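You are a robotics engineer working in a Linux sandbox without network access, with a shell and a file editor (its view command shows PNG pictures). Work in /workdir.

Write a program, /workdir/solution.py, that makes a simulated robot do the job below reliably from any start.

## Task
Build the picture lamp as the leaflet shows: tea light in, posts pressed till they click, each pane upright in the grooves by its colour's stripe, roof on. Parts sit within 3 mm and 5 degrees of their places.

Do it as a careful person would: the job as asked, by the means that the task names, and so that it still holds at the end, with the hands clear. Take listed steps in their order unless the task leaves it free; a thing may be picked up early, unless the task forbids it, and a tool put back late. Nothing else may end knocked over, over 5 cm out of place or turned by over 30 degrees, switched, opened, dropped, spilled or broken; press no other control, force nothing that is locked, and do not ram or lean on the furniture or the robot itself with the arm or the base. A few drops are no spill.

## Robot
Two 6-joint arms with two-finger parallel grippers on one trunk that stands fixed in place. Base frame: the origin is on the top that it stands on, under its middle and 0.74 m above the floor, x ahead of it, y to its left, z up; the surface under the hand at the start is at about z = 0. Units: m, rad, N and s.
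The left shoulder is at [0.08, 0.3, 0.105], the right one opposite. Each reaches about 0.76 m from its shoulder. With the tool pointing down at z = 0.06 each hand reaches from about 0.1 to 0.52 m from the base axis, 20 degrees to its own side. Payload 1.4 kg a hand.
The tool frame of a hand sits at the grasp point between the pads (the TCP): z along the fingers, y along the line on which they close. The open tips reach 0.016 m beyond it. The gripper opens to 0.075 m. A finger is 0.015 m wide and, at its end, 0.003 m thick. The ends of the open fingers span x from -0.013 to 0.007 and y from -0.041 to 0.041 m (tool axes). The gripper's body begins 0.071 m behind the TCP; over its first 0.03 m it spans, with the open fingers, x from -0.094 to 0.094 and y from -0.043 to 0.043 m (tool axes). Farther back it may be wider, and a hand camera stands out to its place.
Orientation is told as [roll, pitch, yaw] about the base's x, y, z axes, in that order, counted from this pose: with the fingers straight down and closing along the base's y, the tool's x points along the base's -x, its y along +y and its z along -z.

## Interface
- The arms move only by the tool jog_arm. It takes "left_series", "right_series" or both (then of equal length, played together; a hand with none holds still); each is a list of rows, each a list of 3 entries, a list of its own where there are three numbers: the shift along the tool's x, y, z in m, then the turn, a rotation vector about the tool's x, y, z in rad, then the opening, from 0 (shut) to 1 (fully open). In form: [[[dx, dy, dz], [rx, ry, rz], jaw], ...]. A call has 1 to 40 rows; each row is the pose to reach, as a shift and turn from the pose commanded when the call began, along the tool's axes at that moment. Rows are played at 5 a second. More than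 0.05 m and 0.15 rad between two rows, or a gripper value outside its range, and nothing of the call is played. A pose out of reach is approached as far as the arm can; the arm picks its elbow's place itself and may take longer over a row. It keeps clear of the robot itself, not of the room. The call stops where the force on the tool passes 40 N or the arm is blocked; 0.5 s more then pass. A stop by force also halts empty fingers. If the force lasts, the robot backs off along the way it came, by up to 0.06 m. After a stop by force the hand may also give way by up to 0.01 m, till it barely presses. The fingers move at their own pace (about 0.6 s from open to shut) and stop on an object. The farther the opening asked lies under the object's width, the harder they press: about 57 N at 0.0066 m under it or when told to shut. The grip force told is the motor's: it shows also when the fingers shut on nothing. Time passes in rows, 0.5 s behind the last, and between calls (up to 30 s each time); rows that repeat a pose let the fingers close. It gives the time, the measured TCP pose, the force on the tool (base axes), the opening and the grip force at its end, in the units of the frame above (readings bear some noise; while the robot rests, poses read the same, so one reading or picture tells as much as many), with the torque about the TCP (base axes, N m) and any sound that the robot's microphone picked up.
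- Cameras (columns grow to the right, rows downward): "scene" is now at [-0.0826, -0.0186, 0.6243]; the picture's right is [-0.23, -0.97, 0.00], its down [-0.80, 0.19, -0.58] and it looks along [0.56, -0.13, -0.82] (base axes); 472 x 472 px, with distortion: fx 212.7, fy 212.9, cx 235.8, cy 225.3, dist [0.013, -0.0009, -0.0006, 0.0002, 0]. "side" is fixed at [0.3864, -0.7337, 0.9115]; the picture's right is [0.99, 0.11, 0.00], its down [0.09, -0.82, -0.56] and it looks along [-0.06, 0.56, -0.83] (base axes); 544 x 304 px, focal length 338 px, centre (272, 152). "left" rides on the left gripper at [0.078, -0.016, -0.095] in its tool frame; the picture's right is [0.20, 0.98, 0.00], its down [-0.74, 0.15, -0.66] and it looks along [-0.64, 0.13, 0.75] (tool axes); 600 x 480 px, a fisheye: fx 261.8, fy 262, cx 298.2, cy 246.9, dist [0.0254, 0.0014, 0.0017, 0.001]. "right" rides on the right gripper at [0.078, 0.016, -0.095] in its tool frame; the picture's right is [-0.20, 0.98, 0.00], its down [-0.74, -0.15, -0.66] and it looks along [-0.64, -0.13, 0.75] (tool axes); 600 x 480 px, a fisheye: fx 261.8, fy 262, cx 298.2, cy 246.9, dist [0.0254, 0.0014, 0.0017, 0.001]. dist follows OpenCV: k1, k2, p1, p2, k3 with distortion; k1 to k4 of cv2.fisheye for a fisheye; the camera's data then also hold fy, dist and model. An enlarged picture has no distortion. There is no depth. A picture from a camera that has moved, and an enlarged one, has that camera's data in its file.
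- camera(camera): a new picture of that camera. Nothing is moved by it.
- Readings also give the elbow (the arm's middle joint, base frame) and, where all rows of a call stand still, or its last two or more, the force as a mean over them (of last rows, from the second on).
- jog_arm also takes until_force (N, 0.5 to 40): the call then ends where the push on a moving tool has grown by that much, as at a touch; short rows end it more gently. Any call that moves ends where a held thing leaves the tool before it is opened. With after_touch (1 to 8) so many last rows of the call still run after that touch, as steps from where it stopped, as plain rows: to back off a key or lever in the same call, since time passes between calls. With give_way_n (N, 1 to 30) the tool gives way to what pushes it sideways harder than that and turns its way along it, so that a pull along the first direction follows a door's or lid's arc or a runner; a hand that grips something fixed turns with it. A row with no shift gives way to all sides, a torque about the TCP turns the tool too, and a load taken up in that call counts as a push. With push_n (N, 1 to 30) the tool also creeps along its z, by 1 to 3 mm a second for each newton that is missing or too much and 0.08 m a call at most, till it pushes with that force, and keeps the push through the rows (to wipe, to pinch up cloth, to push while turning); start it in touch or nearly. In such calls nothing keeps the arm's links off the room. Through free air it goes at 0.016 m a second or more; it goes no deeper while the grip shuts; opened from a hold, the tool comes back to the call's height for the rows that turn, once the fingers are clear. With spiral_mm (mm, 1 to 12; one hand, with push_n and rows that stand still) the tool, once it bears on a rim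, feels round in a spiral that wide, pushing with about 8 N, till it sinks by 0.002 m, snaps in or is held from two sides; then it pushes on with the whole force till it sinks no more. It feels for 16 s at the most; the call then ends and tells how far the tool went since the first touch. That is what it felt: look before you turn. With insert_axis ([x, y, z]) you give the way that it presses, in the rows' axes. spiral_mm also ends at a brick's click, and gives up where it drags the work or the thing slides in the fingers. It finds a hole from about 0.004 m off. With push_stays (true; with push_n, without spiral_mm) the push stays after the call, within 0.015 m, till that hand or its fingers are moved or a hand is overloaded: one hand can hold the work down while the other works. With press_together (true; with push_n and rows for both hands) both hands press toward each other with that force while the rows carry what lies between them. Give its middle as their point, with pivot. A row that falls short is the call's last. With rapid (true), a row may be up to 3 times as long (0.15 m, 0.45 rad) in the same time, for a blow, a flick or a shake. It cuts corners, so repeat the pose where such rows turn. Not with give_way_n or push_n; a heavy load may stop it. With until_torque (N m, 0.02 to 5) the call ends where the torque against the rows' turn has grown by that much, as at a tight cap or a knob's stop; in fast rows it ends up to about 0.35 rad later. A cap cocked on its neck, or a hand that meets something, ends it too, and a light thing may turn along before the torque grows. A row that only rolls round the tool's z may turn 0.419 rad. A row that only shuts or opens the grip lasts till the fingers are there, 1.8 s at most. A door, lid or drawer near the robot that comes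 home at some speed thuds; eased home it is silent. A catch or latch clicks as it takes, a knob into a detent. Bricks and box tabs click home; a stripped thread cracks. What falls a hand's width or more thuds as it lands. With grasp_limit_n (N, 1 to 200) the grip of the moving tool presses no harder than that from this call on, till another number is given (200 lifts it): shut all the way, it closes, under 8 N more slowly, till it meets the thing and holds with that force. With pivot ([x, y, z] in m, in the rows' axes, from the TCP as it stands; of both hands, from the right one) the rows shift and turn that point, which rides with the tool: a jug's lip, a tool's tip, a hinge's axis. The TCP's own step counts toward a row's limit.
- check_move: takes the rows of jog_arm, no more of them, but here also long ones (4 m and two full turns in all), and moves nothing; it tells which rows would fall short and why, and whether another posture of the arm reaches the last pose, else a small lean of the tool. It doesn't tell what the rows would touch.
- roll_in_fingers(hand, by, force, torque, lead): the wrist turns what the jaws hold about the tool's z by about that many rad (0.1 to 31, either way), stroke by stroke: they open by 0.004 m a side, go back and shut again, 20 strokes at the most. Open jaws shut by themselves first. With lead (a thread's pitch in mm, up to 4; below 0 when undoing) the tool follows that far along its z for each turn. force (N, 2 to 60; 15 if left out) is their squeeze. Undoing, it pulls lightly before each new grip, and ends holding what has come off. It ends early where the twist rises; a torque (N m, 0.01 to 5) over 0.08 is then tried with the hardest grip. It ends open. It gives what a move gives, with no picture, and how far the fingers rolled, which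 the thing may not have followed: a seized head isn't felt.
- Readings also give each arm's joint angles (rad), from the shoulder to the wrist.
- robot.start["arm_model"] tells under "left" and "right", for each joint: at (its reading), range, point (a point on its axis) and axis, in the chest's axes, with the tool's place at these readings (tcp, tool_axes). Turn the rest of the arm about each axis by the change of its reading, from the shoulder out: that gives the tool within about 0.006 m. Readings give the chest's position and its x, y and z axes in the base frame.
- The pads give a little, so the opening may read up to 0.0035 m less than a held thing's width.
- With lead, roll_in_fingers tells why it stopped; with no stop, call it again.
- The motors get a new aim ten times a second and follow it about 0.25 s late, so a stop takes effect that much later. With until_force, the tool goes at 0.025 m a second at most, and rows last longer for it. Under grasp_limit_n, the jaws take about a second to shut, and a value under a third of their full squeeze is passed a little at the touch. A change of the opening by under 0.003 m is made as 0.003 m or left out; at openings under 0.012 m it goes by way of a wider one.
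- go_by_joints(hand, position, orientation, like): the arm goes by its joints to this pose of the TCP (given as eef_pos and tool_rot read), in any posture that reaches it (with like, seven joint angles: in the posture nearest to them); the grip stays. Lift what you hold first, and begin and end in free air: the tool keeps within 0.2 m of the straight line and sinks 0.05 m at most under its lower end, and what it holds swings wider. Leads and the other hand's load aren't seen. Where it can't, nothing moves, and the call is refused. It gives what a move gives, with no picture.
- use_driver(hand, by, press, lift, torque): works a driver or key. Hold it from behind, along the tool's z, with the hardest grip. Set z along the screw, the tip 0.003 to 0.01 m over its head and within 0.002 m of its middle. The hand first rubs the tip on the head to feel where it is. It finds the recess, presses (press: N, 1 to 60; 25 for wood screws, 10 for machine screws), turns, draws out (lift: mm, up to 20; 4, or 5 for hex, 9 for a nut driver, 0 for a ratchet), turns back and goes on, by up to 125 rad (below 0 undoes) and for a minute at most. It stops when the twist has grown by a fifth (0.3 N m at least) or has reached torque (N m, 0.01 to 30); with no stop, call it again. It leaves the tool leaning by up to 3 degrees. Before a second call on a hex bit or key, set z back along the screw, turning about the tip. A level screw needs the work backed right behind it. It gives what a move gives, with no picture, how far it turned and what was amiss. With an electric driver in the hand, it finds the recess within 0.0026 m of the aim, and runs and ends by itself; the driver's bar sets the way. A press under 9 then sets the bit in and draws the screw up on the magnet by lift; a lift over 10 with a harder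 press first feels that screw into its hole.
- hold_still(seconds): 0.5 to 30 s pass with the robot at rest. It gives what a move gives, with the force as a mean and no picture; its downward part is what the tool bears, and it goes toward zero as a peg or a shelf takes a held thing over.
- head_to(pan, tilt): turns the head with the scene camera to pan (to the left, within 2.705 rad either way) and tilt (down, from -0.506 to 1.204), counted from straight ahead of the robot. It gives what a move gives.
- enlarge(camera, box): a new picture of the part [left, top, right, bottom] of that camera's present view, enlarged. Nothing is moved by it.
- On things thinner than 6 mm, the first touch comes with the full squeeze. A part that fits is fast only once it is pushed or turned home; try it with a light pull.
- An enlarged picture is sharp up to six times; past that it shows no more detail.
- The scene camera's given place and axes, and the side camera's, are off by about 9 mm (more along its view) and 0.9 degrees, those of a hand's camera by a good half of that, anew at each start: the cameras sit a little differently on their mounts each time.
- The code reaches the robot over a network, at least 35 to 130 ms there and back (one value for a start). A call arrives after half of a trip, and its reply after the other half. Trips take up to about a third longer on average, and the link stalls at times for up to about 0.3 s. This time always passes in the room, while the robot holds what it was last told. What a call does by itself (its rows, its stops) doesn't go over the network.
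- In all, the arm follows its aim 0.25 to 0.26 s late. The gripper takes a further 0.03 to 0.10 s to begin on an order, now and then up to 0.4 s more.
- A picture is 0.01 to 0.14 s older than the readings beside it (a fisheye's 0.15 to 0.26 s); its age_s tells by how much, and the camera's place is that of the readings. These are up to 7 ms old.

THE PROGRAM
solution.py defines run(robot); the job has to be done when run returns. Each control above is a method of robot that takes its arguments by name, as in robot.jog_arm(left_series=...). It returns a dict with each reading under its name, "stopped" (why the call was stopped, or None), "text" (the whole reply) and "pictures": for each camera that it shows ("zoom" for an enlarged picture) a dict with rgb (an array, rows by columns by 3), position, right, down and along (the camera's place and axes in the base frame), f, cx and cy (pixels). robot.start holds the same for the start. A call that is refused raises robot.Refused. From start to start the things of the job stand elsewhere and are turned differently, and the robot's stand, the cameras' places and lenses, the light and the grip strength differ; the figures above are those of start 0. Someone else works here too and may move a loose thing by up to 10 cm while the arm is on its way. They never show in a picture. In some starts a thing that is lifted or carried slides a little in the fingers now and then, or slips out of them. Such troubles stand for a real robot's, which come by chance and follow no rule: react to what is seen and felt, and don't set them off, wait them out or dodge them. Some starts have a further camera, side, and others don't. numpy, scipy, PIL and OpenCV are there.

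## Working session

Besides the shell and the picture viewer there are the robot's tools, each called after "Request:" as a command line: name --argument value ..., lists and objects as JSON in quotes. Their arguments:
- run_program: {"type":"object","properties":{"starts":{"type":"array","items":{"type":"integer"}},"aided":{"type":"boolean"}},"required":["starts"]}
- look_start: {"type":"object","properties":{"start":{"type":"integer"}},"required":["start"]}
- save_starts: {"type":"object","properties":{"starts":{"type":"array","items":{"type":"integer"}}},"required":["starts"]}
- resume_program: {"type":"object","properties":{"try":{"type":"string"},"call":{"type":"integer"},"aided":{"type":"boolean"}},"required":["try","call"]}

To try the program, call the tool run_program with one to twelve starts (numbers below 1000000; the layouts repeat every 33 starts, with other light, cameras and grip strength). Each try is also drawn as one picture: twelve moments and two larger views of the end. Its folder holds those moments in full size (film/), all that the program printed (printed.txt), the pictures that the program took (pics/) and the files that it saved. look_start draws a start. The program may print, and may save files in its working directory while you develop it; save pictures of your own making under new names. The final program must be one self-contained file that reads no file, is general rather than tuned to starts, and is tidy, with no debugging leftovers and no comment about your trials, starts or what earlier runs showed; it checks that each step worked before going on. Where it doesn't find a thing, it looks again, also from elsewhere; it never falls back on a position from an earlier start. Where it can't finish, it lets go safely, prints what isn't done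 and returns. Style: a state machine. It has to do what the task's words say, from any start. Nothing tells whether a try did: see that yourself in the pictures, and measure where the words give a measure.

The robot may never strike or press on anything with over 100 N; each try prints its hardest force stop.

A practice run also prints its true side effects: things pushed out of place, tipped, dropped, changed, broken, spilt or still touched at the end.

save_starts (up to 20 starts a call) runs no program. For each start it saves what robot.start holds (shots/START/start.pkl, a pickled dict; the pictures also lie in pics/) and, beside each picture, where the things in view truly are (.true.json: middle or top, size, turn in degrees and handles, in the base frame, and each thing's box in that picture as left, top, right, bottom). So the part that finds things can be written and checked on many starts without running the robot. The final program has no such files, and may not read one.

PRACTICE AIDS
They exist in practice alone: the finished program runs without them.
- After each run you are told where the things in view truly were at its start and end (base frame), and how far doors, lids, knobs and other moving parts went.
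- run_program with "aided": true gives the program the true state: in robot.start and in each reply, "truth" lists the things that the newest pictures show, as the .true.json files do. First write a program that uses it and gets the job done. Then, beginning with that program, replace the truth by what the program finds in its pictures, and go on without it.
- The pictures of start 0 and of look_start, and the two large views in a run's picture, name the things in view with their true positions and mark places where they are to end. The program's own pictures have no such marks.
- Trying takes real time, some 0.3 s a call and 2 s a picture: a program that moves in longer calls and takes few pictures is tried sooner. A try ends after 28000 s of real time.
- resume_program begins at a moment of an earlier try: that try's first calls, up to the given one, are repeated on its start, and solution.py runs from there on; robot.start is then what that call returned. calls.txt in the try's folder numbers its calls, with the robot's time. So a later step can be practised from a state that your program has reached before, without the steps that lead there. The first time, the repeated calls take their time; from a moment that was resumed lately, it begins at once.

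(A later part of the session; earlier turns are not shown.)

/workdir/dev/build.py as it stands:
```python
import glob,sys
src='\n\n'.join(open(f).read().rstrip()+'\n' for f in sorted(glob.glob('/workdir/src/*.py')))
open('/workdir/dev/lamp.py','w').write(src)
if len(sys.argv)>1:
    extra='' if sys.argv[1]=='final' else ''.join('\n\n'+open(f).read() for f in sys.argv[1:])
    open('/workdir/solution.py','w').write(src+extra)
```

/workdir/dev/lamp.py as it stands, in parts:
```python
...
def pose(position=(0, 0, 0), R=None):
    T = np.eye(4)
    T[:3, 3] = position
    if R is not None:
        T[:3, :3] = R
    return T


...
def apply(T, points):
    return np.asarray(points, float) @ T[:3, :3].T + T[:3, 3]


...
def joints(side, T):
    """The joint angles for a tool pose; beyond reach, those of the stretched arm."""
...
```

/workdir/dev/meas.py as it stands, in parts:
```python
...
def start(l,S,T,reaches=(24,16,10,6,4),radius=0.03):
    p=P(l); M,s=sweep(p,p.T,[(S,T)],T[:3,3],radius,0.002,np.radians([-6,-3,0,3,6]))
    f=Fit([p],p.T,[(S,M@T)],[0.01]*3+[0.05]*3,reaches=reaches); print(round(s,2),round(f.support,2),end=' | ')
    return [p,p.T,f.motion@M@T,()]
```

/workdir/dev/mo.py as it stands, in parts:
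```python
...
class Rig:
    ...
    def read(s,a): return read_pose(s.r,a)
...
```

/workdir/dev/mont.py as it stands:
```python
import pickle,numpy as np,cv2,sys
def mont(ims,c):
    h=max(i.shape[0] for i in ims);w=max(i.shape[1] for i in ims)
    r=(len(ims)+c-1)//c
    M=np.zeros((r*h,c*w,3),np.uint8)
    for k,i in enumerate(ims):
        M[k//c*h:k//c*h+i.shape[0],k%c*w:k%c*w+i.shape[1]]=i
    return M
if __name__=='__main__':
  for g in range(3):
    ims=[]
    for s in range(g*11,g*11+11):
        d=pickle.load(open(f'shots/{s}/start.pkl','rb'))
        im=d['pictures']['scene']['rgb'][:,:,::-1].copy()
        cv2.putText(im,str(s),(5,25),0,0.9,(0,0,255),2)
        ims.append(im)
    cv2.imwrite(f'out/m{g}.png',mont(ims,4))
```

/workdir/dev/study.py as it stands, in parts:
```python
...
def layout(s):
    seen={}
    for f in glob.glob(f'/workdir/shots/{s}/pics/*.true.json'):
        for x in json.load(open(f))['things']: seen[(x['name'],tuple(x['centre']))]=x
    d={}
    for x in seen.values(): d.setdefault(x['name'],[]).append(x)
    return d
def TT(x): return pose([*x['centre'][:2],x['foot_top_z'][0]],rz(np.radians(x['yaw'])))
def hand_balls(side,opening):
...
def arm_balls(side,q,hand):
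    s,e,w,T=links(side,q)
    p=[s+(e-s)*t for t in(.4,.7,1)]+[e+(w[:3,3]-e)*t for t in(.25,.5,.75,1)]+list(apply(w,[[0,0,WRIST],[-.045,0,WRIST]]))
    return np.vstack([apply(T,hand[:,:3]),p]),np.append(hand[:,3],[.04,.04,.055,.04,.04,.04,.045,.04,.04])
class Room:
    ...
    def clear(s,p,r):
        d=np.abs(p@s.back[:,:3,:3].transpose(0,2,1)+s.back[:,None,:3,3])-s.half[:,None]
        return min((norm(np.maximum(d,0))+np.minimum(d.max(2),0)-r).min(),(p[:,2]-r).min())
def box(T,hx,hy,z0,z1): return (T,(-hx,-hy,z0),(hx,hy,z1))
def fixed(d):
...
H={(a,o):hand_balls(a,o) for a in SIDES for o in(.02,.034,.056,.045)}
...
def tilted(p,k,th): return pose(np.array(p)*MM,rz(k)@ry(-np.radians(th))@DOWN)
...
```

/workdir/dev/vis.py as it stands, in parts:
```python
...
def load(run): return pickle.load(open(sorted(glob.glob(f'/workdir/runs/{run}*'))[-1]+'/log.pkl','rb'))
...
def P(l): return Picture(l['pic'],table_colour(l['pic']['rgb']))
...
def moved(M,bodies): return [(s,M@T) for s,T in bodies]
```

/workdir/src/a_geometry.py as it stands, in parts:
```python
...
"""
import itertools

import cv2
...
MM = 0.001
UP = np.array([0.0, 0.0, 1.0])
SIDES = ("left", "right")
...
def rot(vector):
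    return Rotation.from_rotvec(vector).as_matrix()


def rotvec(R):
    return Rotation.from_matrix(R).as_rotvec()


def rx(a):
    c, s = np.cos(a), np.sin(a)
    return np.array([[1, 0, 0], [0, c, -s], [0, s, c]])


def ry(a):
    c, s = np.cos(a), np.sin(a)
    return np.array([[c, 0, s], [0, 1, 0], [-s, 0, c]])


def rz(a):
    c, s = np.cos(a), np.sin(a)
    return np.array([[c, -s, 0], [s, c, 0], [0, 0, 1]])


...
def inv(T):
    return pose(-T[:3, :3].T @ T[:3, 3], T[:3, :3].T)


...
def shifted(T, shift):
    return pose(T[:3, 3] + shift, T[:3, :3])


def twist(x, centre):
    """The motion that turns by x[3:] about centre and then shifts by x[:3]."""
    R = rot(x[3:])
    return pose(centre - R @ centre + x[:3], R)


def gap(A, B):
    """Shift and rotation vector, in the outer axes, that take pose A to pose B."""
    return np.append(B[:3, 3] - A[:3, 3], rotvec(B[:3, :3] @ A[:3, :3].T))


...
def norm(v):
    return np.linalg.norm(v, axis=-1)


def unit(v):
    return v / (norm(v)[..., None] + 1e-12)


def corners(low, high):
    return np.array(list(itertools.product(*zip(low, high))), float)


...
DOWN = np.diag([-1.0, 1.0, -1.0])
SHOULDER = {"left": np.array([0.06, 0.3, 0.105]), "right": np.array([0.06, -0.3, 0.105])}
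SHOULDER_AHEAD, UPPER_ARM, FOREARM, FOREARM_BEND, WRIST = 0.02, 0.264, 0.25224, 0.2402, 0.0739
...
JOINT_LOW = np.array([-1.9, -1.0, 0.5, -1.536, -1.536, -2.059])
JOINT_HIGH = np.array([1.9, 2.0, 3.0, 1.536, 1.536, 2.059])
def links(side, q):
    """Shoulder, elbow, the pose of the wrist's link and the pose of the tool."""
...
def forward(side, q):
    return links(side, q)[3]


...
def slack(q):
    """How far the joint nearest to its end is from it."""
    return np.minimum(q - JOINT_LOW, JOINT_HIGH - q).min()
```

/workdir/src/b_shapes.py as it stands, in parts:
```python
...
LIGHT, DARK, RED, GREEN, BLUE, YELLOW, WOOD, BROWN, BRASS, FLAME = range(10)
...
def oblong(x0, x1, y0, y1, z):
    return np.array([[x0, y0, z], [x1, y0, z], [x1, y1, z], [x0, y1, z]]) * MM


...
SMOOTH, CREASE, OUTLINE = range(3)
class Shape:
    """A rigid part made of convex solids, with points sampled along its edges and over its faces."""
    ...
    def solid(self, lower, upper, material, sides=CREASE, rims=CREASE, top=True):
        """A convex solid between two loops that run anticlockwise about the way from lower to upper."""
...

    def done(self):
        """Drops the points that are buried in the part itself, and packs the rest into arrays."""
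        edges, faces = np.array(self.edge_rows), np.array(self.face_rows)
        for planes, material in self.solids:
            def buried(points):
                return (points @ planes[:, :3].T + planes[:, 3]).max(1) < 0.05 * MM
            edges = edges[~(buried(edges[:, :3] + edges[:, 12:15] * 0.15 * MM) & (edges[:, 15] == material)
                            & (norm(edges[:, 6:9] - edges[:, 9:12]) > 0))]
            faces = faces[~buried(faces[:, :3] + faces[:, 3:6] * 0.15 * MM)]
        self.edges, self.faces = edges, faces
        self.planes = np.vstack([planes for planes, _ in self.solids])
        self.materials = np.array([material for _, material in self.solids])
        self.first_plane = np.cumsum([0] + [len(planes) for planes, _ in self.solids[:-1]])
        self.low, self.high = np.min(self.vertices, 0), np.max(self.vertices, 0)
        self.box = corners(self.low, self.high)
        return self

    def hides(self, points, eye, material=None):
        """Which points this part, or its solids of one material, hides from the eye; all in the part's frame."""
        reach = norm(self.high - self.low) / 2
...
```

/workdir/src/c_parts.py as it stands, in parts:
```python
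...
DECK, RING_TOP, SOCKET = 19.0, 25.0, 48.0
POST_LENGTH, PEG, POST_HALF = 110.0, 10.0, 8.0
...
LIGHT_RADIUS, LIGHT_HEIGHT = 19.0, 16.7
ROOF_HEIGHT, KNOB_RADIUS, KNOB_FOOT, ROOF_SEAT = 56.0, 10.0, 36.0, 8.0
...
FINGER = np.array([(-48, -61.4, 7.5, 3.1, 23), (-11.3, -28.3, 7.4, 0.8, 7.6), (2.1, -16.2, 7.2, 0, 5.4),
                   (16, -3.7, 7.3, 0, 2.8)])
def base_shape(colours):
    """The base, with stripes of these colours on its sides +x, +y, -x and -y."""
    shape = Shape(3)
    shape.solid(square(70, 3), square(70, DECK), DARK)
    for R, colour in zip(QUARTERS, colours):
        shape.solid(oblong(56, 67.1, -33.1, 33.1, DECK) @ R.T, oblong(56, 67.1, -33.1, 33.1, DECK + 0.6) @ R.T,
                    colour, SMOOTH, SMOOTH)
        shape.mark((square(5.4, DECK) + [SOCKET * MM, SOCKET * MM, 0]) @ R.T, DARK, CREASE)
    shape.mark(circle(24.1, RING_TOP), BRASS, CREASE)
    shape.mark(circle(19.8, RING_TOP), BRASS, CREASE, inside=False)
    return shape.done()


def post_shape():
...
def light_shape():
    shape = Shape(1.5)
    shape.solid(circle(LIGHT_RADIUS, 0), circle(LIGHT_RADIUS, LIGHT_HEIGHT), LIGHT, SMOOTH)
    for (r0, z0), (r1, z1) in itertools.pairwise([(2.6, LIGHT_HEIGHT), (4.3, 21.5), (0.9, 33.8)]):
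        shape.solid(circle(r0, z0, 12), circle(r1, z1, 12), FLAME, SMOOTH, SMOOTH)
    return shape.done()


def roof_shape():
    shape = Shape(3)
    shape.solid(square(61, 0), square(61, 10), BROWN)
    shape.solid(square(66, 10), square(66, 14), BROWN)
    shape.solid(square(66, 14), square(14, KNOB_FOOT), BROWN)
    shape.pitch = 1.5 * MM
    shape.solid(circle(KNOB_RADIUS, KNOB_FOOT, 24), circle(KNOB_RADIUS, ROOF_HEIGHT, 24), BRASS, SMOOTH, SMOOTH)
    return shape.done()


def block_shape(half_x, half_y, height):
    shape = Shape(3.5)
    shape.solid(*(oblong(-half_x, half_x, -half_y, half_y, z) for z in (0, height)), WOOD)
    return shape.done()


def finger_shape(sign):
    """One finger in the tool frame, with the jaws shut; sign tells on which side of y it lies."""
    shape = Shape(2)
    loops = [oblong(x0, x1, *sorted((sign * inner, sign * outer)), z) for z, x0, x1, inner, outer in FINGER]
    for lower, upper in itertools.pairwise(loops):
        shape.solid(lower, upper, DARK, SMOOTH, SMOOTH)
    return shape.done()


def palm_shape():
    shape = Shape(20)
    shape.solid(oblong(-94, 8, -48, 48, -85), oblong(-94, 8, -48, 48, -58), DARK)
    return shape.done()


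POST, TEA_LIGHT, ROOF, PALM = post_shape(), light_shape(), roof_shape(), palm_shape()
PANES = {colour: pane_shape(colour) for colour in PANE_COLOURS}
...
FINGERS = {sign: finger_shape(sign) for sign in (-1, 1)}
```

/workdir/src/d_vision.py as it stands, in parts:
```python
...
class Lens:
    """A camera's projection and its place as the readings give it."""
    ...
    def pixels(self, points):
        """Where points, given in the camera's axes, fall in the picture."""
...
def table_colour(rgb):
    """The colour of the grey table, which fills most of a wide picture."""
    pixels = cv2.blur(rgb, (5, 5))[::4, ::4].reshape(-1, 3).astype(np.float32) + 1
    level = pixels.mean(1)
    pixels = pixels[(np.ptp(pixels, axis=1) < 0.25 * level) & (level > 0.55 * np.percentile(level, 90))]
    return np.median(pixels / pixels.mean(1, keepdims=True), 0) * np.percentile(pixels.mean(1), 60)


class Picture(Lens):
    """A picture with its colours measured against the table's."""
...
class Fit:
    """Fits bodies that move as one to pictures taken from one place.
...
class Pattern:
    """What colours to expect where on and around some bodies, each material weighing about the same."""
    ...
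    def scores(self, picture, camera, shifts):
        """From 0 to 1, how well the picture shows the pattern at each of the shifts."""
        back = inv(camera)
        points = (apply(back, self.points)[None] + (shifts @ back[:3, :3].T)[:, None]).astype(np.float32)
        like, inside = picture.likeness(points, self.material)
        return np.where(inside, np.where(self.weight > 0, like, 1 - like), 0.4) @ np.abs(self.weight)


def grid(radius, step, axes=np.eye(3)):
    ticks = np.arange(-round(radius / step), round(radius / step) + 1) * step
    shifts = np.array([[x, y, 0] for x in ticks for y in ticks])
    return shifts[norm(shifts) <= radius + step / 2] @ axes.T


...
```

```bash
cd /workdir/dev && cat > study2.py <<'E'
from study import *
H.update({(a,.003):hand_balls(a,.003) for a in SIDES})
def path(T,G,sg,steps): return [T@pose([0,0,h*MM],rx(sg*p))@G for h,p in steps]
Gs=[(th,z,x) for th in range(-30,71,10) for z in(92,78,64,50) for x in (0,-27,25)]
cols=['blue','green','yellow','red']
Z=np.eye(4)
# grips that clear the pane itself and the posts
local=Room([box(Z,43.5,1.5,0,98)]); postsroom=Room([box(pose([x,0,0]),8,8,0,100) for x in(-.048,.048)])
def lc(room,G,o):
    h=H['right',o]; return room.clear(apply(G,h[:,:3])+0*UP,h[:,3])
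Gs=[g for g in Gs if lc(local,tilted([g[2],0,g[1]],0,g[0]),.02)>.005 and lc(postsroom,tilted([g[2],0,g[1]],0,g[0]),.003)>.003]
print(Gs)
def sc(a,T,G,steps,room):
    best=-1
    for R in QUARTERS[::2]:
        for sg in ((1,-1) if steps[-1][1] else (1,)):
            qs=[joints(a,P) for P in path(T@pose(R=R),G,sg,steps)]; sl=min(map(slack,qs))
            if sl>max(best,-.1) and min(room.clear(*arm_balls(a,q,H[a,.02])) for q in (qs[0],qs[-1]))>.003: best=sl
    return best
for s in range(33):
    d=layout(s); fx=fixed(d); B0=TT(d['picture lamp base'][0])
    panes={c:TT(d[c+' picture pane'][0]) for c in cols}
    roof=TT(d['picture lamp roof'][0])
    oth=[box(T,43.5,1.5,0,98) for T in panes.values()]+[box(roof,66,66,0,35)]
    room=Room(fx+oth)
    pk={(c,a,g):sc(a,panes[c],tilted([g[2],0,g[1]],0,g[0]),((0,0),(20,.03),(30,.1)),room) for c in cols for a in SIDES for g in Gs}
    row=[]
    for psi in(-45,-27,-14,0,14,27):
        B=B0@pose(R=rz(np.radians(psi)))
        posts=[B@pose(R@[.048,.048,.009]) for R in QUARTERS]
        slots={c:B@pose(R@[.048,0,.019],R@rz(np.pi/2)) for c,R in zip(cols,QUARTERS)}
        room=Room(fx+oth+[box(T,8,8,0,110) for T in posts]); w=[]
        for c in cols:
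            best=-1
            for (c2,a,g),p in sorted(pk.items(),key=lambda kv:-kv[1]):
                if c2==c and p>best and best<.15: best=max(best,min(p,sc(a,slots[c],tilted([g[2],0,g[1]],0,g[0]),((0,0),(70,0),(86,.03),(104,.06)),room)))
            w.append((min(best,.15),c[0]))
        row.append('%5.2f%s'%min(w))
    print('%2d'%s,*row,'| pick',*['%.2f'%max(p for k,p in pk.items() if k[0]==c) for c in cols],flush=True)
E
time python3 study2.py
```

```text
[(-10, 92, 0), (-10, 92, -27), (-10, 78, -27), (-10, 64, -27), (0, 92, 0), (0, 92, -27), (0, 78, -27), (0, 64, -27), (0, 50, -27), (10, 92, 0), (10, 92, -27), (10, 78, 0), (20, 92, 0), (20, 92, -27), (20, 78, 0), (20, 64, 0), (20, 50, 0), (30, 92, 0), (30, 78, 0), (30, 64, 0), (40, 92, 0), (40, 78, 0), (40, 64, 0), (50, 92, 0), (60, 92, 0)]
 0  0.15b  0.15b -0.02g -0.09g -0.07g  0.09g | pick 0.61 0.37 0.54 0.50
 1  0.15b  0.14r -0.05g -1.00g -0.09g  0.14r | pick 0.68 0.58 0.64 0.61
 2  0.15b  0.15b  0.15b  0.03y -1.00y -1.00y | pick 0.87 1.01 0.98 1.01
 3 -1.00b -1.00b  0.15b -1.00r -1.00g -1.00g | pick 0.81 0.76 0.82 0.79
 4 -1.00b -1.00b  0.15b -1.00r -1.00r -1.00r | pick 0.70 0.78 0.78 0.81
 5 -1.00g -1.00g -1.00g  0.12g -1.00g -1.00g | pick 0.74 0.60 0.76 0.78
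 6  0.15b  0.15b  0.15g -1.00g -1.00g -1.00g | pick 0.70 0.71 0.75 0.73
 7  0.15b  0.15b  0.15b -0.06r -0.01r  0.06r | pick 0.61 0.81 0.70 0.77
 8 -1.00b -1.00b -1.00b -1.00b -1.00y -1.00b | pick 0.01 0.46 0.55 0.56
 9  0.15b  0.15b  0.04y -0.07y -0.07y  0.02y | pick 0.31 0.37 0.35 0.37
10  0.07y -0.02y -1.00y -1.00y -1.00g -1.00g | pick 0.71 0.73 0.75 0.76
11 -0.03y  0.04y  0.14b  0.15b -1.00r -1.00r | pick 0.73 0.72 0.71 0.72
12  0.15b -1.00r -1.00g -1.00g -0.00r  0.15b | pick 0.82 0.75 0.80 0.77
13 -0.10b  0.15b  0.15b  0.15b  0.15b  0.15b | pick 0.63 0.91 0.73 0.82
14  0.04r -0.04r -0.08g -1.00g -1.00g -0.08g | pick 0.62 0.47 0.52 0.49
15 -1.00g -1.00g -1.00g -1.00g  0.03g -1.00r | pick 0.64 0.49 0.57 0.54
16  0.06g -0.02b -1.00b -1.00b -1.00b -0.02b | pick 0.73 0.61 0.71 0.69
17  0.15b  0.15b  0.13y -1.00y -1.00b -1.00y | pick 0.35 0.21 0.33 0.29
18 -1.00y -1.00y -1.00y  0.02y  0.07y  0.01g | pick 0.94 0.87 0.93 0.91
19 -1.00y -0.06y  0.08g  0.08g  0.03g -0.06g | pick 0.31 0.14 0.28 0.24
20  0.15b  0.15b  0.15b  0.15b  0.15b  0.13g | pick 0.76 0.96 0.84 0.88
21  0.15b  0.15b  0.15b  0.15b  0.15b  0.15b | pick 0.56 0.67 0.56 0.67
22 -1.00g -1.00g  0.15b -0.09b -1.00b -1.00b | pick 0.73 0.72 0.76 0.74
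23  0.15b  0.14r  0.03y  0.09r  0.10r  0.13b | pick 0.90 0.86 0.91 0.90
24  0.15b  0.15b  0.15b  0.15b  0.15b  0.15b | pick 1.00 0.99 1.09 1.05
25  0.04b -1.00y -1.00b -1.00b -1.00b -1.00y | pick 0.43 0.64 0.46 0.56
26  0.13g  0.15b  0.15b  0.06b  0.15b  0.15b | pick 0.80 1.04 0.90 0.99
27  0.15b -0.04b -0.09b -0.04b  0.14b  0.15b | pick 0.46 0.42 0.46 0.46
28  0.15b  0.15b  0.15b  0.15b -0.03r  0.07r | pick 0.68 0.77 0.79 0.78
29  0.15b  0.15b  0.15b  0.15b  0.06r  0.12g | pick 0.57 0.29 0.44 0.26
30  0.03b -1.00b -0.08b  0.14b  0.15b  0.15b | pick 0.67 0.71 0.73 0.72
31  0.03b -1.00b -1.00b  0.15b  0.15b  0.15b | pick 0.39 0.28 0.37 0.34
32  0.15b  0.15b  0.15b  0.15b  0.15b  0.15b | pick 0.55 0.85 0.68 0.78
real	0m8.644s
user	0m8.472s
sys	0m0.120s
```

```bash
cd /workdir
python3 - <<'E'
s=open('src/b_shapes.py').read()
s=s.replace('''    def done(self):
        """Drops the points that are buried in the part itself, and packs the rest into arrays."""''','''    def done(self, blocks=None):
        """Drops the points that are buried in the part itself, and packs the rest into arrays.

        blocks: the boxes that fill the part's room, each as half length, half width, foot and top.
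        """''')
s=s.replace('''        self.box = corners(self.low, self.high)
        return self
''','''        self.box = corners(self.low, self.high)
        spans = [np.array([[-x, -y, foot], [x, y, top]]) * MM for x, y, foot, top in blocks or ()]
        self.blocks = [(pose((low + high) / 2), (high - low) / 2) for low, high in spans or [(self.low, self.high)]]
        return self
''')
open('src/b_shapes.py','w').write(s)
s=open('src/c_parts.py').read()
s=s.replace('''BRASS, CREASE, inside=False)
    return shape.done()''','''BRASS, CREASE, inside=False)
    return shape.done([(70, 70, 0, DECK)])''')
s=s.replace('''FLAME, SMOOTH, SMOOTH)
    return shape.done()''','''FLAME, SMOOTH, SMOOTH)
    return shape.done([(15, 15, 0, LIGHT_HEIGHT), (4, 4, 0, 36)])''')
s=s.replace('''BRASS, SMOOTH, SMOOTH)
    return shape.done()''','''BRASS, SMOOTH, SMOOTH)
    return shape.done([(66, 66, 0, 20), (42, 42, 0, 28), (20, 20, 0, KNOB_FOOT), (9, 9, 0, ROOF_HEIGHT)])''')
s=s.replace('''def finger_shape(sign):''','''def leaflet_shape():
    """The board that leans toward the wall; the room behind it counts as filled."""
    shape = Shape(8)
    shape.solid(oblong(-210, 210, -96.5, -92, 0), oblong(-210, 210, 92, 96.5, 265), LIGHT, SMOOTH, SMOOTH)
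    shape.done()
    shape.blocks = [(pose([0, 0, 0.1325], rx(-0.62)), np.array([0.21, 0.006, 0.164])),
                    (pose([0, 0.34, 0.5]), np.array([1.5, 0.2, 1.0]))]
    return shape


def finger_shape(sign):''')
s=s.replace("POST, TEA_LIGHT, ROOF, PALM = post_shape(), light_shape(), roof_shape(), palm_shape()","POST, TEA_LIGHT, ROOF, LEAFLET, PALM = post_shape(), light_shape(), roof_shape(), leaflet_shape(), palm_shape()")
open('src/c_parts.py','w').write(s)
s=open('src/a_geometry.py').read()
s=s.replace("import itertools\n","import functools\nimport itertools\n")
s+='''

def eased(side, T, margin=0.08):
    """The pose T, leant outward about the TCP as far as the wrist's pitch calls for."""
    for _ in range(50):
        q = joints(side, T)
        if q[3] < JOINT_HIGH[3] - margin:
            break
        T = pose(T[:3, 3], rot(rz(q[0])[:, 1] * -0.02) @ T[:3, :3])
    return T
'''
open('src/a_geometry.py','w').write(s)
E
cat > src/f_room.py <<'E'
# ---------------------------------------------------------------- keeping clear
# The moving arm is a set of balls, rows of x, y, z and radius. All else is a set of rounded boxes.

TRUNK = [(pose([0, 0, 0.05]), np.array([0.02, 0.02, 0.03]), 0.025),
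         (pose([-0.1, 0, 0.33], ry(-0.3)), np.array([0.0, 0.0, 0.33]), 0.03),
         *((pose(SHOULDER[side] * [1, 1, 0.5]), np.array([0.01, 0.01, 0.05]), 0.03) for side in SIDES)]


@functools.cache
def hand_balls(side, opening):
    """The hand in the tool frame, with the jaws so many mm open."""
    rows = []
    for z in (15, 9, 2, -6, -16, -28, -42):
        x0, x1, inner, outer = (np.interp(z, FINGER[:, 0], column) for column in FINGER.T[1:])
        radius = (outer - inner) / 2
        for x in np.linspace(x0 + radius, x1 - radius, max(2, int((x1 - x0) / (radius + 5)))):
            rows += [(x, sign * (opening / 2 + inner + radius), z, radius) for sign in (-1, 1)]
    rows += [(x, y, -76, 18) for x in (-76, -54, -32, -10) for y in (-32, 0, 32)]
    rows += [(-44, 0, z, 36) for z in (-100, -130)]
    aside = -18 if side == "left" else 18
    return np.array(rows + [(88, aside, -107, 21), (55, aside / 2, -115, 12), (25, 0, -120, 14)]) * MM


def load_balls(shape, T):
    """Points along the edges of a part's boxes."""
    rows = [apply(T @ middle, corners(-half, half) * shrink) for middle, half in shape.blocks
            for shrink in (1, [0, 1, 1], [1, 0, 1], [1, 1, 0])]
    points = np.unique(np.vstack(rows).round(5), axis=0)
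    return np.column_stack([points, np.zeros(len(points))])


def arm_balls(side, q, hand):
    shoulder, elbow, wrist, tool = links(side, q)
    upper = shoulder + np.outer([0.55, 0.8, 1], elbow - shoulder)
    fore = elbow + np.outer([0.25, 0.5, 0.75, 1], wrist[:3, 3] - elbow)
    points = np.vstack([apply(tool, hand[:, :3]), upper, fore, apply(wrist, [[0, 0, WRIST], [-0.045, 0, WRIST]])])
    return np.column_stack([points, np.append(hand[:, 3], [0.04, 0.04, 0.055, 0.04, 0.04, 0.04, 0.045, 0.04, 0.04])])


class Room:
    """The table, the robot's trunk, some bodies and some balls."""

    def __init__(self, bodies, balls=()):
        boxes = [(T @ middle, half, 0.0) for shape, T in bodies for middle, half in shape.blocks]
        boxes += TRUNK + [(pose(ball[:3]), np.zeros(3), ball[3]) for ball in balls]
        self.middle, self.axes = (np.array([T[:3, part] for T, _, _ in boxes]) for part in (3, slice(3)))
        self.half, self.radius = (np.array([box[k] for box in boxes]) for k in (1, 2))

    def clearance(self, balls):
        beyond = np.abs((balls[None, :, :3] - self.middle[:, None]) @ self.axes) - self.half[:, None]
        distance = norm(np.maximum(beyond, 0)) + np.minimum(beyond.max(2), 0) - self.radius[:, None]
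        return (np.minimum(distance.min(0), balls[:, 2]) - balls[:, 3]).min()


def find_way(side, start, goal, room, hand, margin=0.035):
    """Joint angles that lead from start to goal with room to spare, or None.

    Close to either end, no more room is asked for than there is at that end.
    """
    def spare(q):
        return room.clearance(arm_balls(side, q, hand))

    def free(q):
        return spare(q) > min(margin, *(there + 0.04 * norm(q - end) for end, there in ends))

    def joined(a, b):
        return all(free(a + (b - a) * t) for t in np.linspace(0, 1, int(norm(b - a) / 0.04) + 2)[:0:-1])

    def climb(tree, index):
        return [] if index is None else climb(tree, tree[index][1]) + [tree[index][0]]

    ends = [(q, spare(q) - 0.002) for q in (start, goal)]
    if joined(start, goal):
        return [start, goal]
    rng, trees, way = np.random.default_rng(0), [[(start, None)], [(goal, None)]], None
    for attempt in range(1500):
        grown, other = trees[attempt % 2], trees[1 - attempt % 2]
        aim = start + (goal - start) * rng.random() + rng.normal(size=6) * (0.25 + attempt / 500)
        aim = np.clip(aim, JOINT_LOW + 0.1, JOINT_HIGH - 0.1)
        parent = int(np.argmin([norm(q - aim) for q, _ in grown]))
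        q = grown[parent][0] + unit(aim - grown[parent][0]) * min(0.4, norm(aim - grown[parent][0]))
        if joined(grown[parent][0], q):
            grown.append((q, parent))
            meet = int(np.argmin([norm(node - q) for node, _ in other]))
            if joined(q, other[meet][0]):
                way = (climb(grown, len(grown) - 1) + climb(other, meet)[::-1])[::-1 if attempt % 2 else 1]
                break
    if way is None:
        return None
    for _ in range(12):
        way = way[:1] + [q for a, b in itertools.pairwise(way) for q in ([(a + b) / 2, b] if norm(b - a) > 0.5 else [b])]
        first, last = sorted(rng.choice(len(way), 2, replace=False))
        if joined(way[first], way[last]):
            way = way[:first + 1] + way[last:]
    return way
E
cat > src/g_arm.py <<'E'
# ---------------------------------------------------------------- the arms

STROKE = 0.075


class Setback(Exception):
    """A step did not work out."""


class Arm:
    """One arm. Poses here are true ones; errors holds how far the readings are off.

    errors: six joint offsets, then a shift and a turn of the tool that hold only near its present posture.
    """

    def __init__(self, robot, side):
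        self.robot, self.side = robot, side
        self.note(robot.start)
        wide = robot.start["pictures"].get(side) or robot.camera(camera=side)["pictures"][side]
        self.lens, self.white = Lens(wide), table_colour(wide["rgb"])
        self.mount = self.given_mount = inv(self.reading) @ self.lens.T
        self.errors, self.jaw, self.load = np.zeros(12), STROKE, None

    def note(self, reply):
        turn = Rotation.from_euler("xyz", reply[f"{self.side}_tool_rot"]).as_matrix()
        self.reading = pose(reply[f"{self.side}_eef_pos"], turn @ DOWN)
        self.opening, self.force = reply[f"{self.side}_opening"], np.array(reply[f"{self.side}_force"])
        return reply

    def tool_with(self, errors):
        T = forward(self.side, joints(self.side, self.reading) + errors[:6])
        return twist(errors[6:], T[:3, 3]) @ T

    @property
    def tool(self):
        return self.tool_with(self.errors)

    @property
    def camera(self):
        return self.tool @ self.mount

    @property
    def posture(self):
        return joints(self.side, self.tool)

    def reading_at(self, T):
        T = pose(T[:3, 3] - self.errors[6:9], rot(-self.errors[9:]) @ T[:3, :3])
        q = joints(self.side, T) - self.errors[:6]
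        return forward(self.side, np.clip(q, JOINT_LOW + 0.005, JOINT_HIGH - 0.005))

    def hand_bodies(self):
        fingers = [(shape, pose([0, sign * self.opening / 2, 0])) for sign, shape in FINGERS.items()]
        return [(shape, self.tool @ T) for shape, T in fingers + [(PALM, np.eye(4))]]

    def balls(self):
        hand = hand_balls(self.side, round(max(self.jaw, self.opening) / MM))
        return hand if self.load is None else np.vstack([hand, load_balls(*self.load)])

    def play(self, poses, **options):
        """Moves through the poses, one to a row, and gives the last reply."""
        steps = [inv(self.reading) @ self.reading_at(T) for T in poses]
        done = np.eye(4)
        for first in range(0, len(steps), 40):
            rows = [[D[:3, 3].tolist(), rotvec(D[:3, :3]).tolist(), float(self.jaw / STROKE)]
                    for D in (inv(done) @ step for step in steps[first:first + 40])]
            reply = self.note(self.robot.jog_arm(**{f"{self.side}_series": rows}, **options))
            done = steps[min(first + 40, len(steps)) - 1]
            if reply["stopped"] or any("out of reach" in key for key in reply):
                break
        return reply

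    def follow(self, poses, speed=0.04, rest=2, **options):
        """Moves along closely spaced poses, by so many metres a row at most, starting and ending gently."""
        steps = [gap(A, B) for A, B in itertools.pairwise(poses)]
        way = np.cumsum([0] + [max(norm(step[:3]), norm(step[3:]) * 0.3, 1e-9) for step in steps])
        marks, stride = [0.0], 0.0
        while marks[-1] < way[-1]:
            stride = min(speed, stride + 0.012, max(0.55 * (way[-1] - marks[-1]), 0.004))
            marks.append(min(marks[-1] + stride, way[-1]))
        rows = []
        for at in np.interp(marks[1:], way, np.arange(len(way))):
            k = min(int(at), len(steps) - 1)
            rows.append(twist(steps[k] * (at - k), poses[k][:3, 3]) @ poses[k])
        return self.play(rows + rows[-1:] * rest, **options)

    def go(self, *poses, **options):
        """Moves in straight lines through free air."""
        self.check(self.follow([self.tool, *poses], **options), poses[-1])

    def travel(self, goal, room):
        """Moves to some joint angles by a way that keeps clear of the room."""
        way = find_way(self.side, self.posture, goal, room, self.balls())
        if way is None:
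            raise Setback(f"there is no free way for the {self.side} arm")
        angles = [a + (b - a) * t for a, b in itertools.pairwise(way)
                  for t in np.linspace(0, 1, int(norm(b - a) / 0.05) + 2)[1:]]
        self.go(*(forward(self.side, q) for q in angles))

    def check(self, reply, goal):
        if reply["stopped"] or norm(self.tool[:3, 3] - goal[:3, 3]) > 0.015:
            raise Setback(f"the {self.side} arm fell short: {reply['stopped'] or 'out of reach'}")

    def set_jaw(self, opening, **options):
        self.jaw = opening
        return self.play([self.tool], **options)

    def picture(self, points=None):
        """A wide picture, or one enlarged round some points."""
        if points is None:
            data = self.robot.camera(camera=self.side)["pictures"][self.side]
        else:
            data = enlarged(self.robot, self.side, self.lens, apply(inv(self.camera), points))
        picture = Picture(data, self.white)
        self.reading = picture.T @ inv(self.given_mount)
        return picture

    def calibrate(self):
        """Finds the camera's true place on the hand from the sight of the open fingers."""
        spot = corners([-0.025, -0.052, -0.03], [0.015, 0.052, 0.024])
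        picture = self.picture(apply(self.tool, spot))
        fingers = [(shape, pose([0, sign * self.opening / 2, 0])) for sign, shape in FINGERS.items()]
        camera = self.given_mount
        shifts = np.vstack([grid(0.012, 0.001, camera[:3, :3]) + camera[:3, 2] * depth
                            for depth in np.arange(-12, 13, 3) * MM])
        guess = pose(shifts[Pattern(fingers, camera[:3, 3], margin=1.2 * MM).scores(picture, camera, shifts).argmax()])
        fit = Fit([picture], camera, [(shape, guess @ T) for shape, T in fingers], [0.005] * 3 + [0.002] * 3,
                  reaches=(10, 6, 4, 3, 2), centre=camera[:3, 3])
        if fit.support > 0.6:
            self.mount = inv(fit.motion @ guess) @ camera
        return fit.support > 0.6
E
cat >> src/d_vision.py <<'E'


def enlarged(robot, camera, lens, points):
    """An enlarged picture that holds the points, given in the camera's axes, as far as they are in view."""
    uv = np.clip(lens.pixels(points), 0, lens.size - 1)
    side = np.clip(np.ptp(uv, axis=0).max(), 60, lens.size.min() - 2)
    low = np.clip((uv.min(0) + uv.max(0) - side) / 2, 0, lens.size - 1 - side)
    return robot.enlarge(camera=camera, box=[int(v) for v in (*low, *(low + side))])["pictures"]["zoom"]
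E
cat > src/h_world.py <<'E'
# ---------------------------------------------------------------- what is known

class Group:
    """A thing that stands on the table, with the parts that it holds, each as shape and pose in its frame."""

    def __init__(self, name, shape, T=None, parts=()):
        self.name, self.shape, self.T, self.parts = name, shape, T, dict(parts)

    def bodies(self, without=None):
        return [(self.shape, self.T)] + [(shape, self.T @ T) for name, (shape, T) in self.parts.items()
                                         if name != without]


class Belief:
    """A Kalman filter over the errors of both arms and the places of the groups."""

    OFFSETS = np.full(6, 0.03)
    SLOP = np.array([0.002] * 3 + [0.008] * 3)

    def __init__(self, arms, groups):
        self.index = {arm: slice(12 * k, 12 * k + 12) for k, arm in enumerate(arms)}
        self.index.update({group: slice(24 + 3 * k, 27 + 3 * k) for k, group in enumerate(groups)})
        self.P = np.diag(np.concatenate([self.OFFSETS, self.SLOP] * 2 + [[0.012, 0.012, 0.04]] * len(groups)) ** 2)
        self.last = {arm: arm.posture for arm in arms}

    def doubt(self, group, shift, turn):
        """Notes that a group may have moved."""
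        part = self.index[group]
        self.P[part, part] += np.diag([shift, shift, turn]) ** 2

    def age(self, arm):
        """The farther an arm has moved since its last look, the less its local error still holds."""
        keep = np.exp(-norm(arm.posture - self.last[arm]) / 1.5 - 0.01)
        part = slice(self.index[arm].start + 6, self.index[arm].stop)
        self.P[part] *= keep
        self.P[:, part] *= keep
        self.P[part, part] += np.diag(self.SLOP ** 2) * (1 - keep ** 2)
        arm.errors[6:] *= keep
        self.last[arm] = arm.posture

    def update(self, arm, group, seen, centre, information):
        """Takes in that the arm's camera has seen the group at a pose, with that information about the centre."""
        relative, anchor = inv(arm.tool) @ seen, apply(inv(seen), centre)

        def miss(x):
            placed = twist(np.array([*x[12:14], 0, 0, 0, x[14]]), group.T[:3, 3]) @ group.T
            return gap(placed @ pose(anchor), arm.tool_with(arm.errors + x[:12]) @ relative @ pose(anchor))

        noise = np.linalg.inv(information + np.eye(6)) + np.diag([1e-4] * 3 + [1e-3] * 3) ** 2
        used = np.r_[self.index[arm], self.index[group]]
        x, H = np.zeros(len(self.P)), np.zeros((6, len(self.P)))
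        for _ in range(3):
            now = miss(x[used])
            H[:, used] = np.stack([miss(x[used] + step) - now for step in np.eye(15) * 1e-6], 1) / 1e-6
            S, surprise = H @ self.P @ H.T + noise, H @ x - now
            gain = self.P @ H.T @ np.linalg.inv(S)
            x = gain @ surprise
        self.P = self.P - gain @ S @ gain.T
        for thing, part in self.index.items():
            if isinstance(thing, Arm):
                thing.errors = thing.errors + x[part]
            elif thing.T is not None:
                thing.T = twist(np.array([*x[part][:2], 0, 0, 0, x[part][2]]), thing.T[:3, 3]) @ thing.T
        return surprise @ np.linalg.solve(S, surprise)
E
cat > src/i_plans.py <<'E'
# ---------------------------------------------------------------- choosing arm and grasp

def grip(tilt, height, along=0.0, yaw=0.0):
    """The tool's pose in a part's frame: from above, tilted by some degrees with the camera on the lower side."""
    return pose(R=rz(np.radians(yaw))) @ pose(np.array([along, 0, height]) * MM, ry(-np.radians(tilt)) @ DOWN)


def backed(T, distance):
    """The tool drawn back from a grasp, halfway between its own axis and straight up."""
    return shifted(T, unit(UP - T[:3, 2]) * distance)


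class Kind:
    """How a kind of part is handled.

    grips: tool poses in its frame, each with a cost; turns: into how many places it can be turned alike;
    width and opening: the jaws on it and round it; lift: how far it rises to come free;
    entry: how far above its seat it meets the lamp.
    """

    def __init__(self, grips, turns, width, opening, lift, entry):
        self.grips, self.turns = grips, [pose(R=rz(2 * np.pi * k / turns)) for k in range(turns)]
        self.width, self.opening, self.lift, self.entry = width, opening, lift * MM, entry * MM


LIGHT_KIND = Kind([(grip(tilt, 24.5 - tilt / 30, -2 - tilt / 4), abs(tilt - 10) / 40) for tilt in (0, 10, 20, 30)],
                  18, 38, 60, 30, RING_TOP - DECK)
POST_KIND = Kind([(grip(tilt, 94), abs(tilt - 30) / 40) for tilt in (10, 20, 30, 40, 50, 60)],
                 4, 16, 36, 40, PEG)
PANE_KIND = Kind([(grip(tilt, height, along), abs(tilt - 30) / 50 + abs(height - 80) / 80)
                  for tilt, height, along in [(10, 80, -10), (20, 80, 0), (30, 80, 0), (40, 80, 0), (50, 88, 0),
                                              (58, 91, 0), (20, 64, 0), (30, 64, 0), (40, 64, 0), (20, 50, 0)]],
                 2, 3, 22, 30, POST_LENGTH - PEG)
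ROOF_KIND = Kind([(grip(tilt, 54, -2, yaw), abs(tilt - 30) / 40) for tilt in (10, 20, 30, 40, 50)
                  for yaw in (0, 22, 45, 67)], 4, 21, 44, 30, ROOF_SEAT)


def stance_cost(side, poses, room, hand):
    """How awkward some tool poses are: zero with the joints and the hand well clear, infinite if impossible."""
    angles = [joints(side, T) for T in poses]
    spare = min(slack(q) for q in angles)
    if spare < 0.02:
        return np.inf
    clear = min(room.clearance(arm_balls(side, q, hand)) for q in angles)
    if clear < 1 * MM:
        return np.inf
    return 2 * max(0, 1 - spare / 0.2) ** 2 + 2 * max(0, 1 - clear / 0.008) ** 2


def pick_options(kind, side, T, room):
    """For each grip: the cost of taking a part at pose T with it, and the tool's pose."""
    hand, options = hand_balls(side, kind.opening), []
    for G, _ in kind.grips:
        tools = [T @ turn @ G for turn in kind.turns]
        costs = [stance_cost(side, [tool, shifted(tool, UP * kind.lift / 2), eased(side, backed(tool, 0.06), 0.2)],
                             room, hand) for tool in tools]
        options.append((min(costs), tools[int(np.argmin(costs))]))
    return options


def place_option(kind, side, G, seat, room):
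    """The cost of bringing a part that is held with grip G to its seat, and the seat turned to suit."""
    hand, seats = hand_balls(side, kind.opening), [seat @ turn for turn in kind.turns]
    costs = [stance_cost(side, [shifted(T @ G, UP * (kind.entry + 0.012)), T @ G, backed(T @ G, 0.04)], room, hand)
             for T in seats]
    return min(costs), seats[int(np.argmin(costs))]
E
python3 dev/build.py && cd dev && python3 -c "
import time;t=time.time()
from vis import *
print(time.time()-t)"
```

```text
0.6466624736785889
```

```bash
cd /workdir/dev && cat > truth.py <<'E'
def truth_groups(things):
    d={}
    for x in things: d.setdefault(x['name'],[]).append(x)
    TT=lambda x: pose([*x['centre'][:2],0],rz(np.radians(x['yaw'])))
    out={k:TT(d[n][0]) for k,n in dict(lamp='picture lamp base',light='electric tea light',posts='post holder',panes='pane holder',roof='picture lamp roof',leaflet='picture lamp leaflet').items() if n in d}
    others=[(block_shape(x['size'][0]*500,x['size'][1]*500,x['size'][2]*1000),TT(x)) for n,xs in d.items() for x in xs if n=='mug' or 'snake' in n]
    return out,others
def saved_truth(s):
    import glob,json
    seen={}
    for f in glob.glob(f'/workdir/shots/{s}/pics/*.true.json'):
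        for x in json.load(open(f))['things']: seen[(x['name'],tuple(x['centre']))]=x
    return list(seen.values())
E
cat > t.py <<'E'
from vis import *
exec(open('truth.py').read())
for s in range(33):
    st=pickle.load(open(f'/workdir/shots/{s}/start.pkl','rb')); g,oth=truth_groups(saved_truth(s))
    bodies=oth+[(LEAFLET,g['leaflet'])]*1 if 'leaflet' in g else oth
    room=Room(bodies); out=[]
    for a in SIDES:
        T=pose(st[a+'_eef_pos'],Rotation.from_euler('xyz',st[a+'_tool_rot']).as_matrix()@DOWN); q=joints(a,T)
        way=[q,np.array([q[0],-0.25,1.75,1.45,0,0]),np.array([q[0]*.5,-0.6,1.75,1.1,0,0]),np.array([0,-.6,1.6,.6,0,0])]
        cl=[min(room.clearance(arm_balls(a,u+(v-u)*t,hand_balls(a,75))) for t in np.linspace(0,1,15)) for u,v in itertools.pairwise(way)]
        out+=[q.round(2),T[:3,3].round(2),round(room.clearance(arm_balls(a,q,hand_balls(a,75))),3),np.round(cl,3)]
    print(s,*out)
E
python3 t.py | awk 'NR%1==0' | cut -c1-220 | sed 's/  */ /g'
```

```text
0 [-0. 0.43 1.27 1.44 0. -0.01] [0.4 0.3 0.13] -0.051 [-0.051 0.063 0.047] [-0.98 0.04 1.77 1.34 0.01 -0.97] [ 0.17 -0.53 0.13] 0.078 [0.073 0.062 0.062]
1 [-0.01 0.43 1.26 1.44 0. -0.01] [0.4 0.3 0.13] 0.082 [0.073 0.063 0.063] [ 0. 0.07 1.73 1.34 -0.01 0.01] [ 0.31 -0.3 0.13] 0.041 [0.041 0.063 0.063]
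2 [-0. 0.44 1.26 1.45 0.01 -0.01] [0.4 0.3 0.13] 0.082 [0.073 0.063 0.063] [ 0.21 0.43 1.28 1.43 -0. 0.21] [ 0.39 -0.22 0.13] -0.017 [-0.017 0.063 0.063]
3 [-0. 0.44 1.25 1.45 0. -0.01] [0.4 0.3 0.13] 0.082 [0.073 0.063 0.063] [ 0. 0.43 1.27 1.44 -0. 0.01] [ 0.4 -0.3 0.13] 0.082 [0.073 0.063 0.063]
4 [-0. 0.43 1.32 1.38 0. -0.01] [0.4 0.3 0.12] 0.082 [0.073 0.063 0.063] [ 0.01 0.43 1.27 1.43 -0.01 0.01] [ 0.4 -0.3 0.13] 0.082 [0.073 0.063 0.063]
5 [ 0.83 0.07 1.74 1.33 -0.01 0.83] [0.21 0.52 0.13] 0.078 [0.073 0.062 0.062] [-0.63 0.01 1.8 1.33 0. -0.64] [ 0.24 -0.46 0.13] -0.027 [-0.027 0.037 0.062]
6 [-0. 0.43 1.27 1.43 0. -0.01] [0.4 0.3 0.13] 0.082 [0.073 0.063 0.063] [ 0. 0.43 1.27 1.43 -0.01 0.01] [ 0.4 -0.3 0.13] 0.082 [0.073 0.063 0.063]
7 [ 0.76 0.08 1.72 1.34 -0.01 0.75] [0.23 0.5 0.13] 0.078 [0.073 0.062 0.062] [-0.27 0.06 1.75 1.33 -0. -0.27] [ 0.29 -0.38 0.13] 0.029 [0.029 0.063 0.063]
8 [-0.01 0.43 1.27 1.44 0. -0.01] [0.4 0.3 0.13] 0.082 [0.073 0.063 0.063] [ 0. 0.43 1.27 1.43 -0. 0.01] [ 0.4 -0.3 0.13] 0.082 [0.073 0.063 0.063]
9 [-0.01 0.43 1.27 1.43 0. -0.01] [0.4 0.3 0.13] 0.082 [0.073 0.063 0.063] [-0.82 0.07 1.73 1.34 0.01 -0.82] [ 0.21 -0.51 0.13] 0.078 [0.073 0.062 0.062]
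10 [ 0.97 0.04 1.81 1.29 -0.01 0.97] [0.17 0.53 0.12] 0.078 [0.073 0.062 0.062] [ 0.2 0.07 1.74 1.33 -0. 0.2 ] [ 0.3 -0.24 0.13] 0.071 [0.071 0.063 0.063]
11 [-0. 0.43 1.26 1.44 0. -0.01] [0.4 0.3 0.13] 0.082 [0.073 0.063 0.063] [ 0.01 0.07 1.73 1.34 -0.01 0.01] [ 0.31 -0.3 0.13] 0.05 [0.05 0.063 0.063]
12 [-0. 0.43 1.27 1.44 0.01 -0.01] [0.4 0.3 0.13] 0.082 [0.073 0.063 0.063] [ 0. 0.43 1.27 1.43 -0.01 -0. ] [ 0.4 -0.3 0.13] 0.082 [0.073 0.063 0.063]
13 [-0.01 0.44 1.25 1.45 0.01 -0.01] [0.4 0.3 0.13] 0.082 [0.073 0.063 0.063] [ 0.01 0.08 1.73 1.35 -0. 0.01] [ 0.31 -0.3 0.13] 0.077 [0.073 0.063 0.063]
14 [-0. 0.43 1.27 1.43 0. -0.01] [0.4 0.3 0.13] 0.082 [0.073 0.063 0.063] [-0.63 0.01 1.8 1.33 -0. -0.64] [ 0.24 -0.46 0.13] -0.011 [-0.011 0.034 0.062]
15 [-0.01 0.07 1.73 1.34 0. -0.01] [0.31 0.3 0.13] 0.079 [0.073 0.063 0.063] [0. 0.43 1.27 1.43 0. 0. ] [ 0.4 -0.3 0.13] 0.007 [0.007 0.063 0.063]
16 [-0. 0.44 1.27 1.44 0. -0.01] [0.4 0.3 0.13] 0.082 [0.073 0.063 0.063] [ 0. 0.44 1.27 1.43 -0. 0.01] [ 0.4 -0.3 0.13] 0.082 [0.073 0.063 0.063]
17 [-0. 0.43 1.26 1.44 0. -0.01] [0.4 0.3 0.13] 0.082 [0.073 0.063 0.063] [ 0. 0.43 1.27 1.44 -0.01 0.01] [ 0.4 -0.3 0.13] 0.082 [0.073 0.063 0.063]
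18 [-0. 0.44 1.26 1.44 0. -0.01] [0.4 0.3 0.13] 0.082 [0.073 0.063 0.063] [-0.96 0.04 1.76 1.34 0.01 -0.96] [ 0.18 -0.53 0.13] 0.078 [0.073 0.062 0.062]
19 [-0. 0.43 1.27 1.44 0.01 -0.01] [0.4 0.3 0.13] 0.082 [0.073 0.063 0.063] [ 0. 0.43 1.27 1.43 -0.01 0.01] [ 0.4 -0.3 0.13] 0.082 [0.073 0.063 0.063]
20 [-0. 0.43 1.27 1.43 0. -0.01] [0.4 0.3 0.13] 0.082 [0.073 0.063 0.063] [ 0.21 0.43 1.28 1.43 -0. 0.21] [ 0.39 -0.22 0.13] 0.006 [0.006 0.063 0.063]
21 [-0.01 0.43 1.27 1.43 0. -0.01] [0.4 0.3 0.13] 0.082 [0.073 0.063 0.063] [ 0. 0.07 1.73 1.34 -0. 0.01] [ 0.31 -0.3 0.13] 0.047 [0.047 0.063 0.063]
22 [-0. 0.43 1.32 1.39 0.01 -0.01] [0.4 0.3 0.12] 0.082 [0.073 0.063 0.063] [ 0. 0.43 1.27 1.43 -0. 0.01] [ 0.4 -0.3 0.13] 0.082 [0.073 0.063 0.063]
23 [-0. 0.44 1.26 1.45 0. -0.01] [0.4 0.3 0.13] 0.082 [0.073 0.063 0.063] [ 0.21 0.43 1.28 1.44 -0. 0.21] [ 0.39 -0.22 0.13] 0.035 [0.035 0.063 0.063]
24 [-0. 0.44 1.25 1.45 0. -0.01] [0.4 0.3 0.14] 0.082 [0.073 0.063 0.063] [ 0. 0.44 1.27 1.44 -0.01 0.01] [ 0.4 -0.3 0.13] -0.012 [-0.012 0.063 0.063]
25 [-0. 0.43 1.27 1.44 0. -0.01] [0.4 0.3 0.13] 0.082 [0.073 0.063 0.063] [-0.76 0.08 1.72 1.34 0.01 -0.75] [ 0.23 -0.5 0.13] 0.078 [0.073 0.062 0.062]
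26 [-0.01 0.43 1.27 1.44 0. -0.01] [0.4 0.3 0.13] 0.082 [0.073 0.063 0.063] [ 0. 0.43 1.27 1.43 -0. 0.01] [ 0.4 -0.3 0.13] 0.082 [0.073 0.063 0.063]
27 [-0. 0.43 1.26 1.45 0. -0.01] [0.4 0.3 0.13] 0.082 [0.073 0.063 0.063] [ 0. 0.43 1.27 1.43 -0. 0.01] [ 0.4 -0.3 0.13] 0.082 [0.073 0.063 0.063]
28 [-0. 0.43 1.27 1.44 0. -0.01] [0.4 0.3 0.13] 0.082 [0.073 0.063 0.063] [ 0.21 0.43 1.28 1.43 -0. 0.21] [ 0.39 -0.22 0.13] 0.043 [0.043 0.063 0.063]
29 [-0. 0.43 1.34 1.37 0. -0.01] [0.4 0.3 0.12] 0.082 [0.073 0.063 0.063] [ 0. 0.43 1.27 1.43 -0.01 0.01] [ 0.4 -0.3 0.13] 0.082 [0.073 0.063 0.063]
30 [-0. 0.43 1.26 1.45 0. -0.01] [0.4 0.3 0.13] 0.082 [0.073 0.063 0.063] [-1.03 0.02 1.78 1.34 0.01 -1.02] [ 0.16 -0.54 0.13] 0.078 [0.073 0.062 0.062]
31 [-0. 0.43 1.31 1.4 0. -0.01] [0.4 0.3 0.12] 0.082 [0.073 0.063 0.063] [-1.02 0.02 1.78 1.34 0.01 -1.02] [ 0.16 -0.54 0.13] 0.078 [0.073 0.062 0.062]
32 [-0. 0.44 1.27 1.44 0. -0.01] [0.4 0.3 0.13] 0.082 [0.073 0.063 0.063] [ 0.2 0.07 1.74 1.34 -0.01 0.19] [ 0.3 -0.24 0.13] 0.068 [0.068 0.063 0.063]
```

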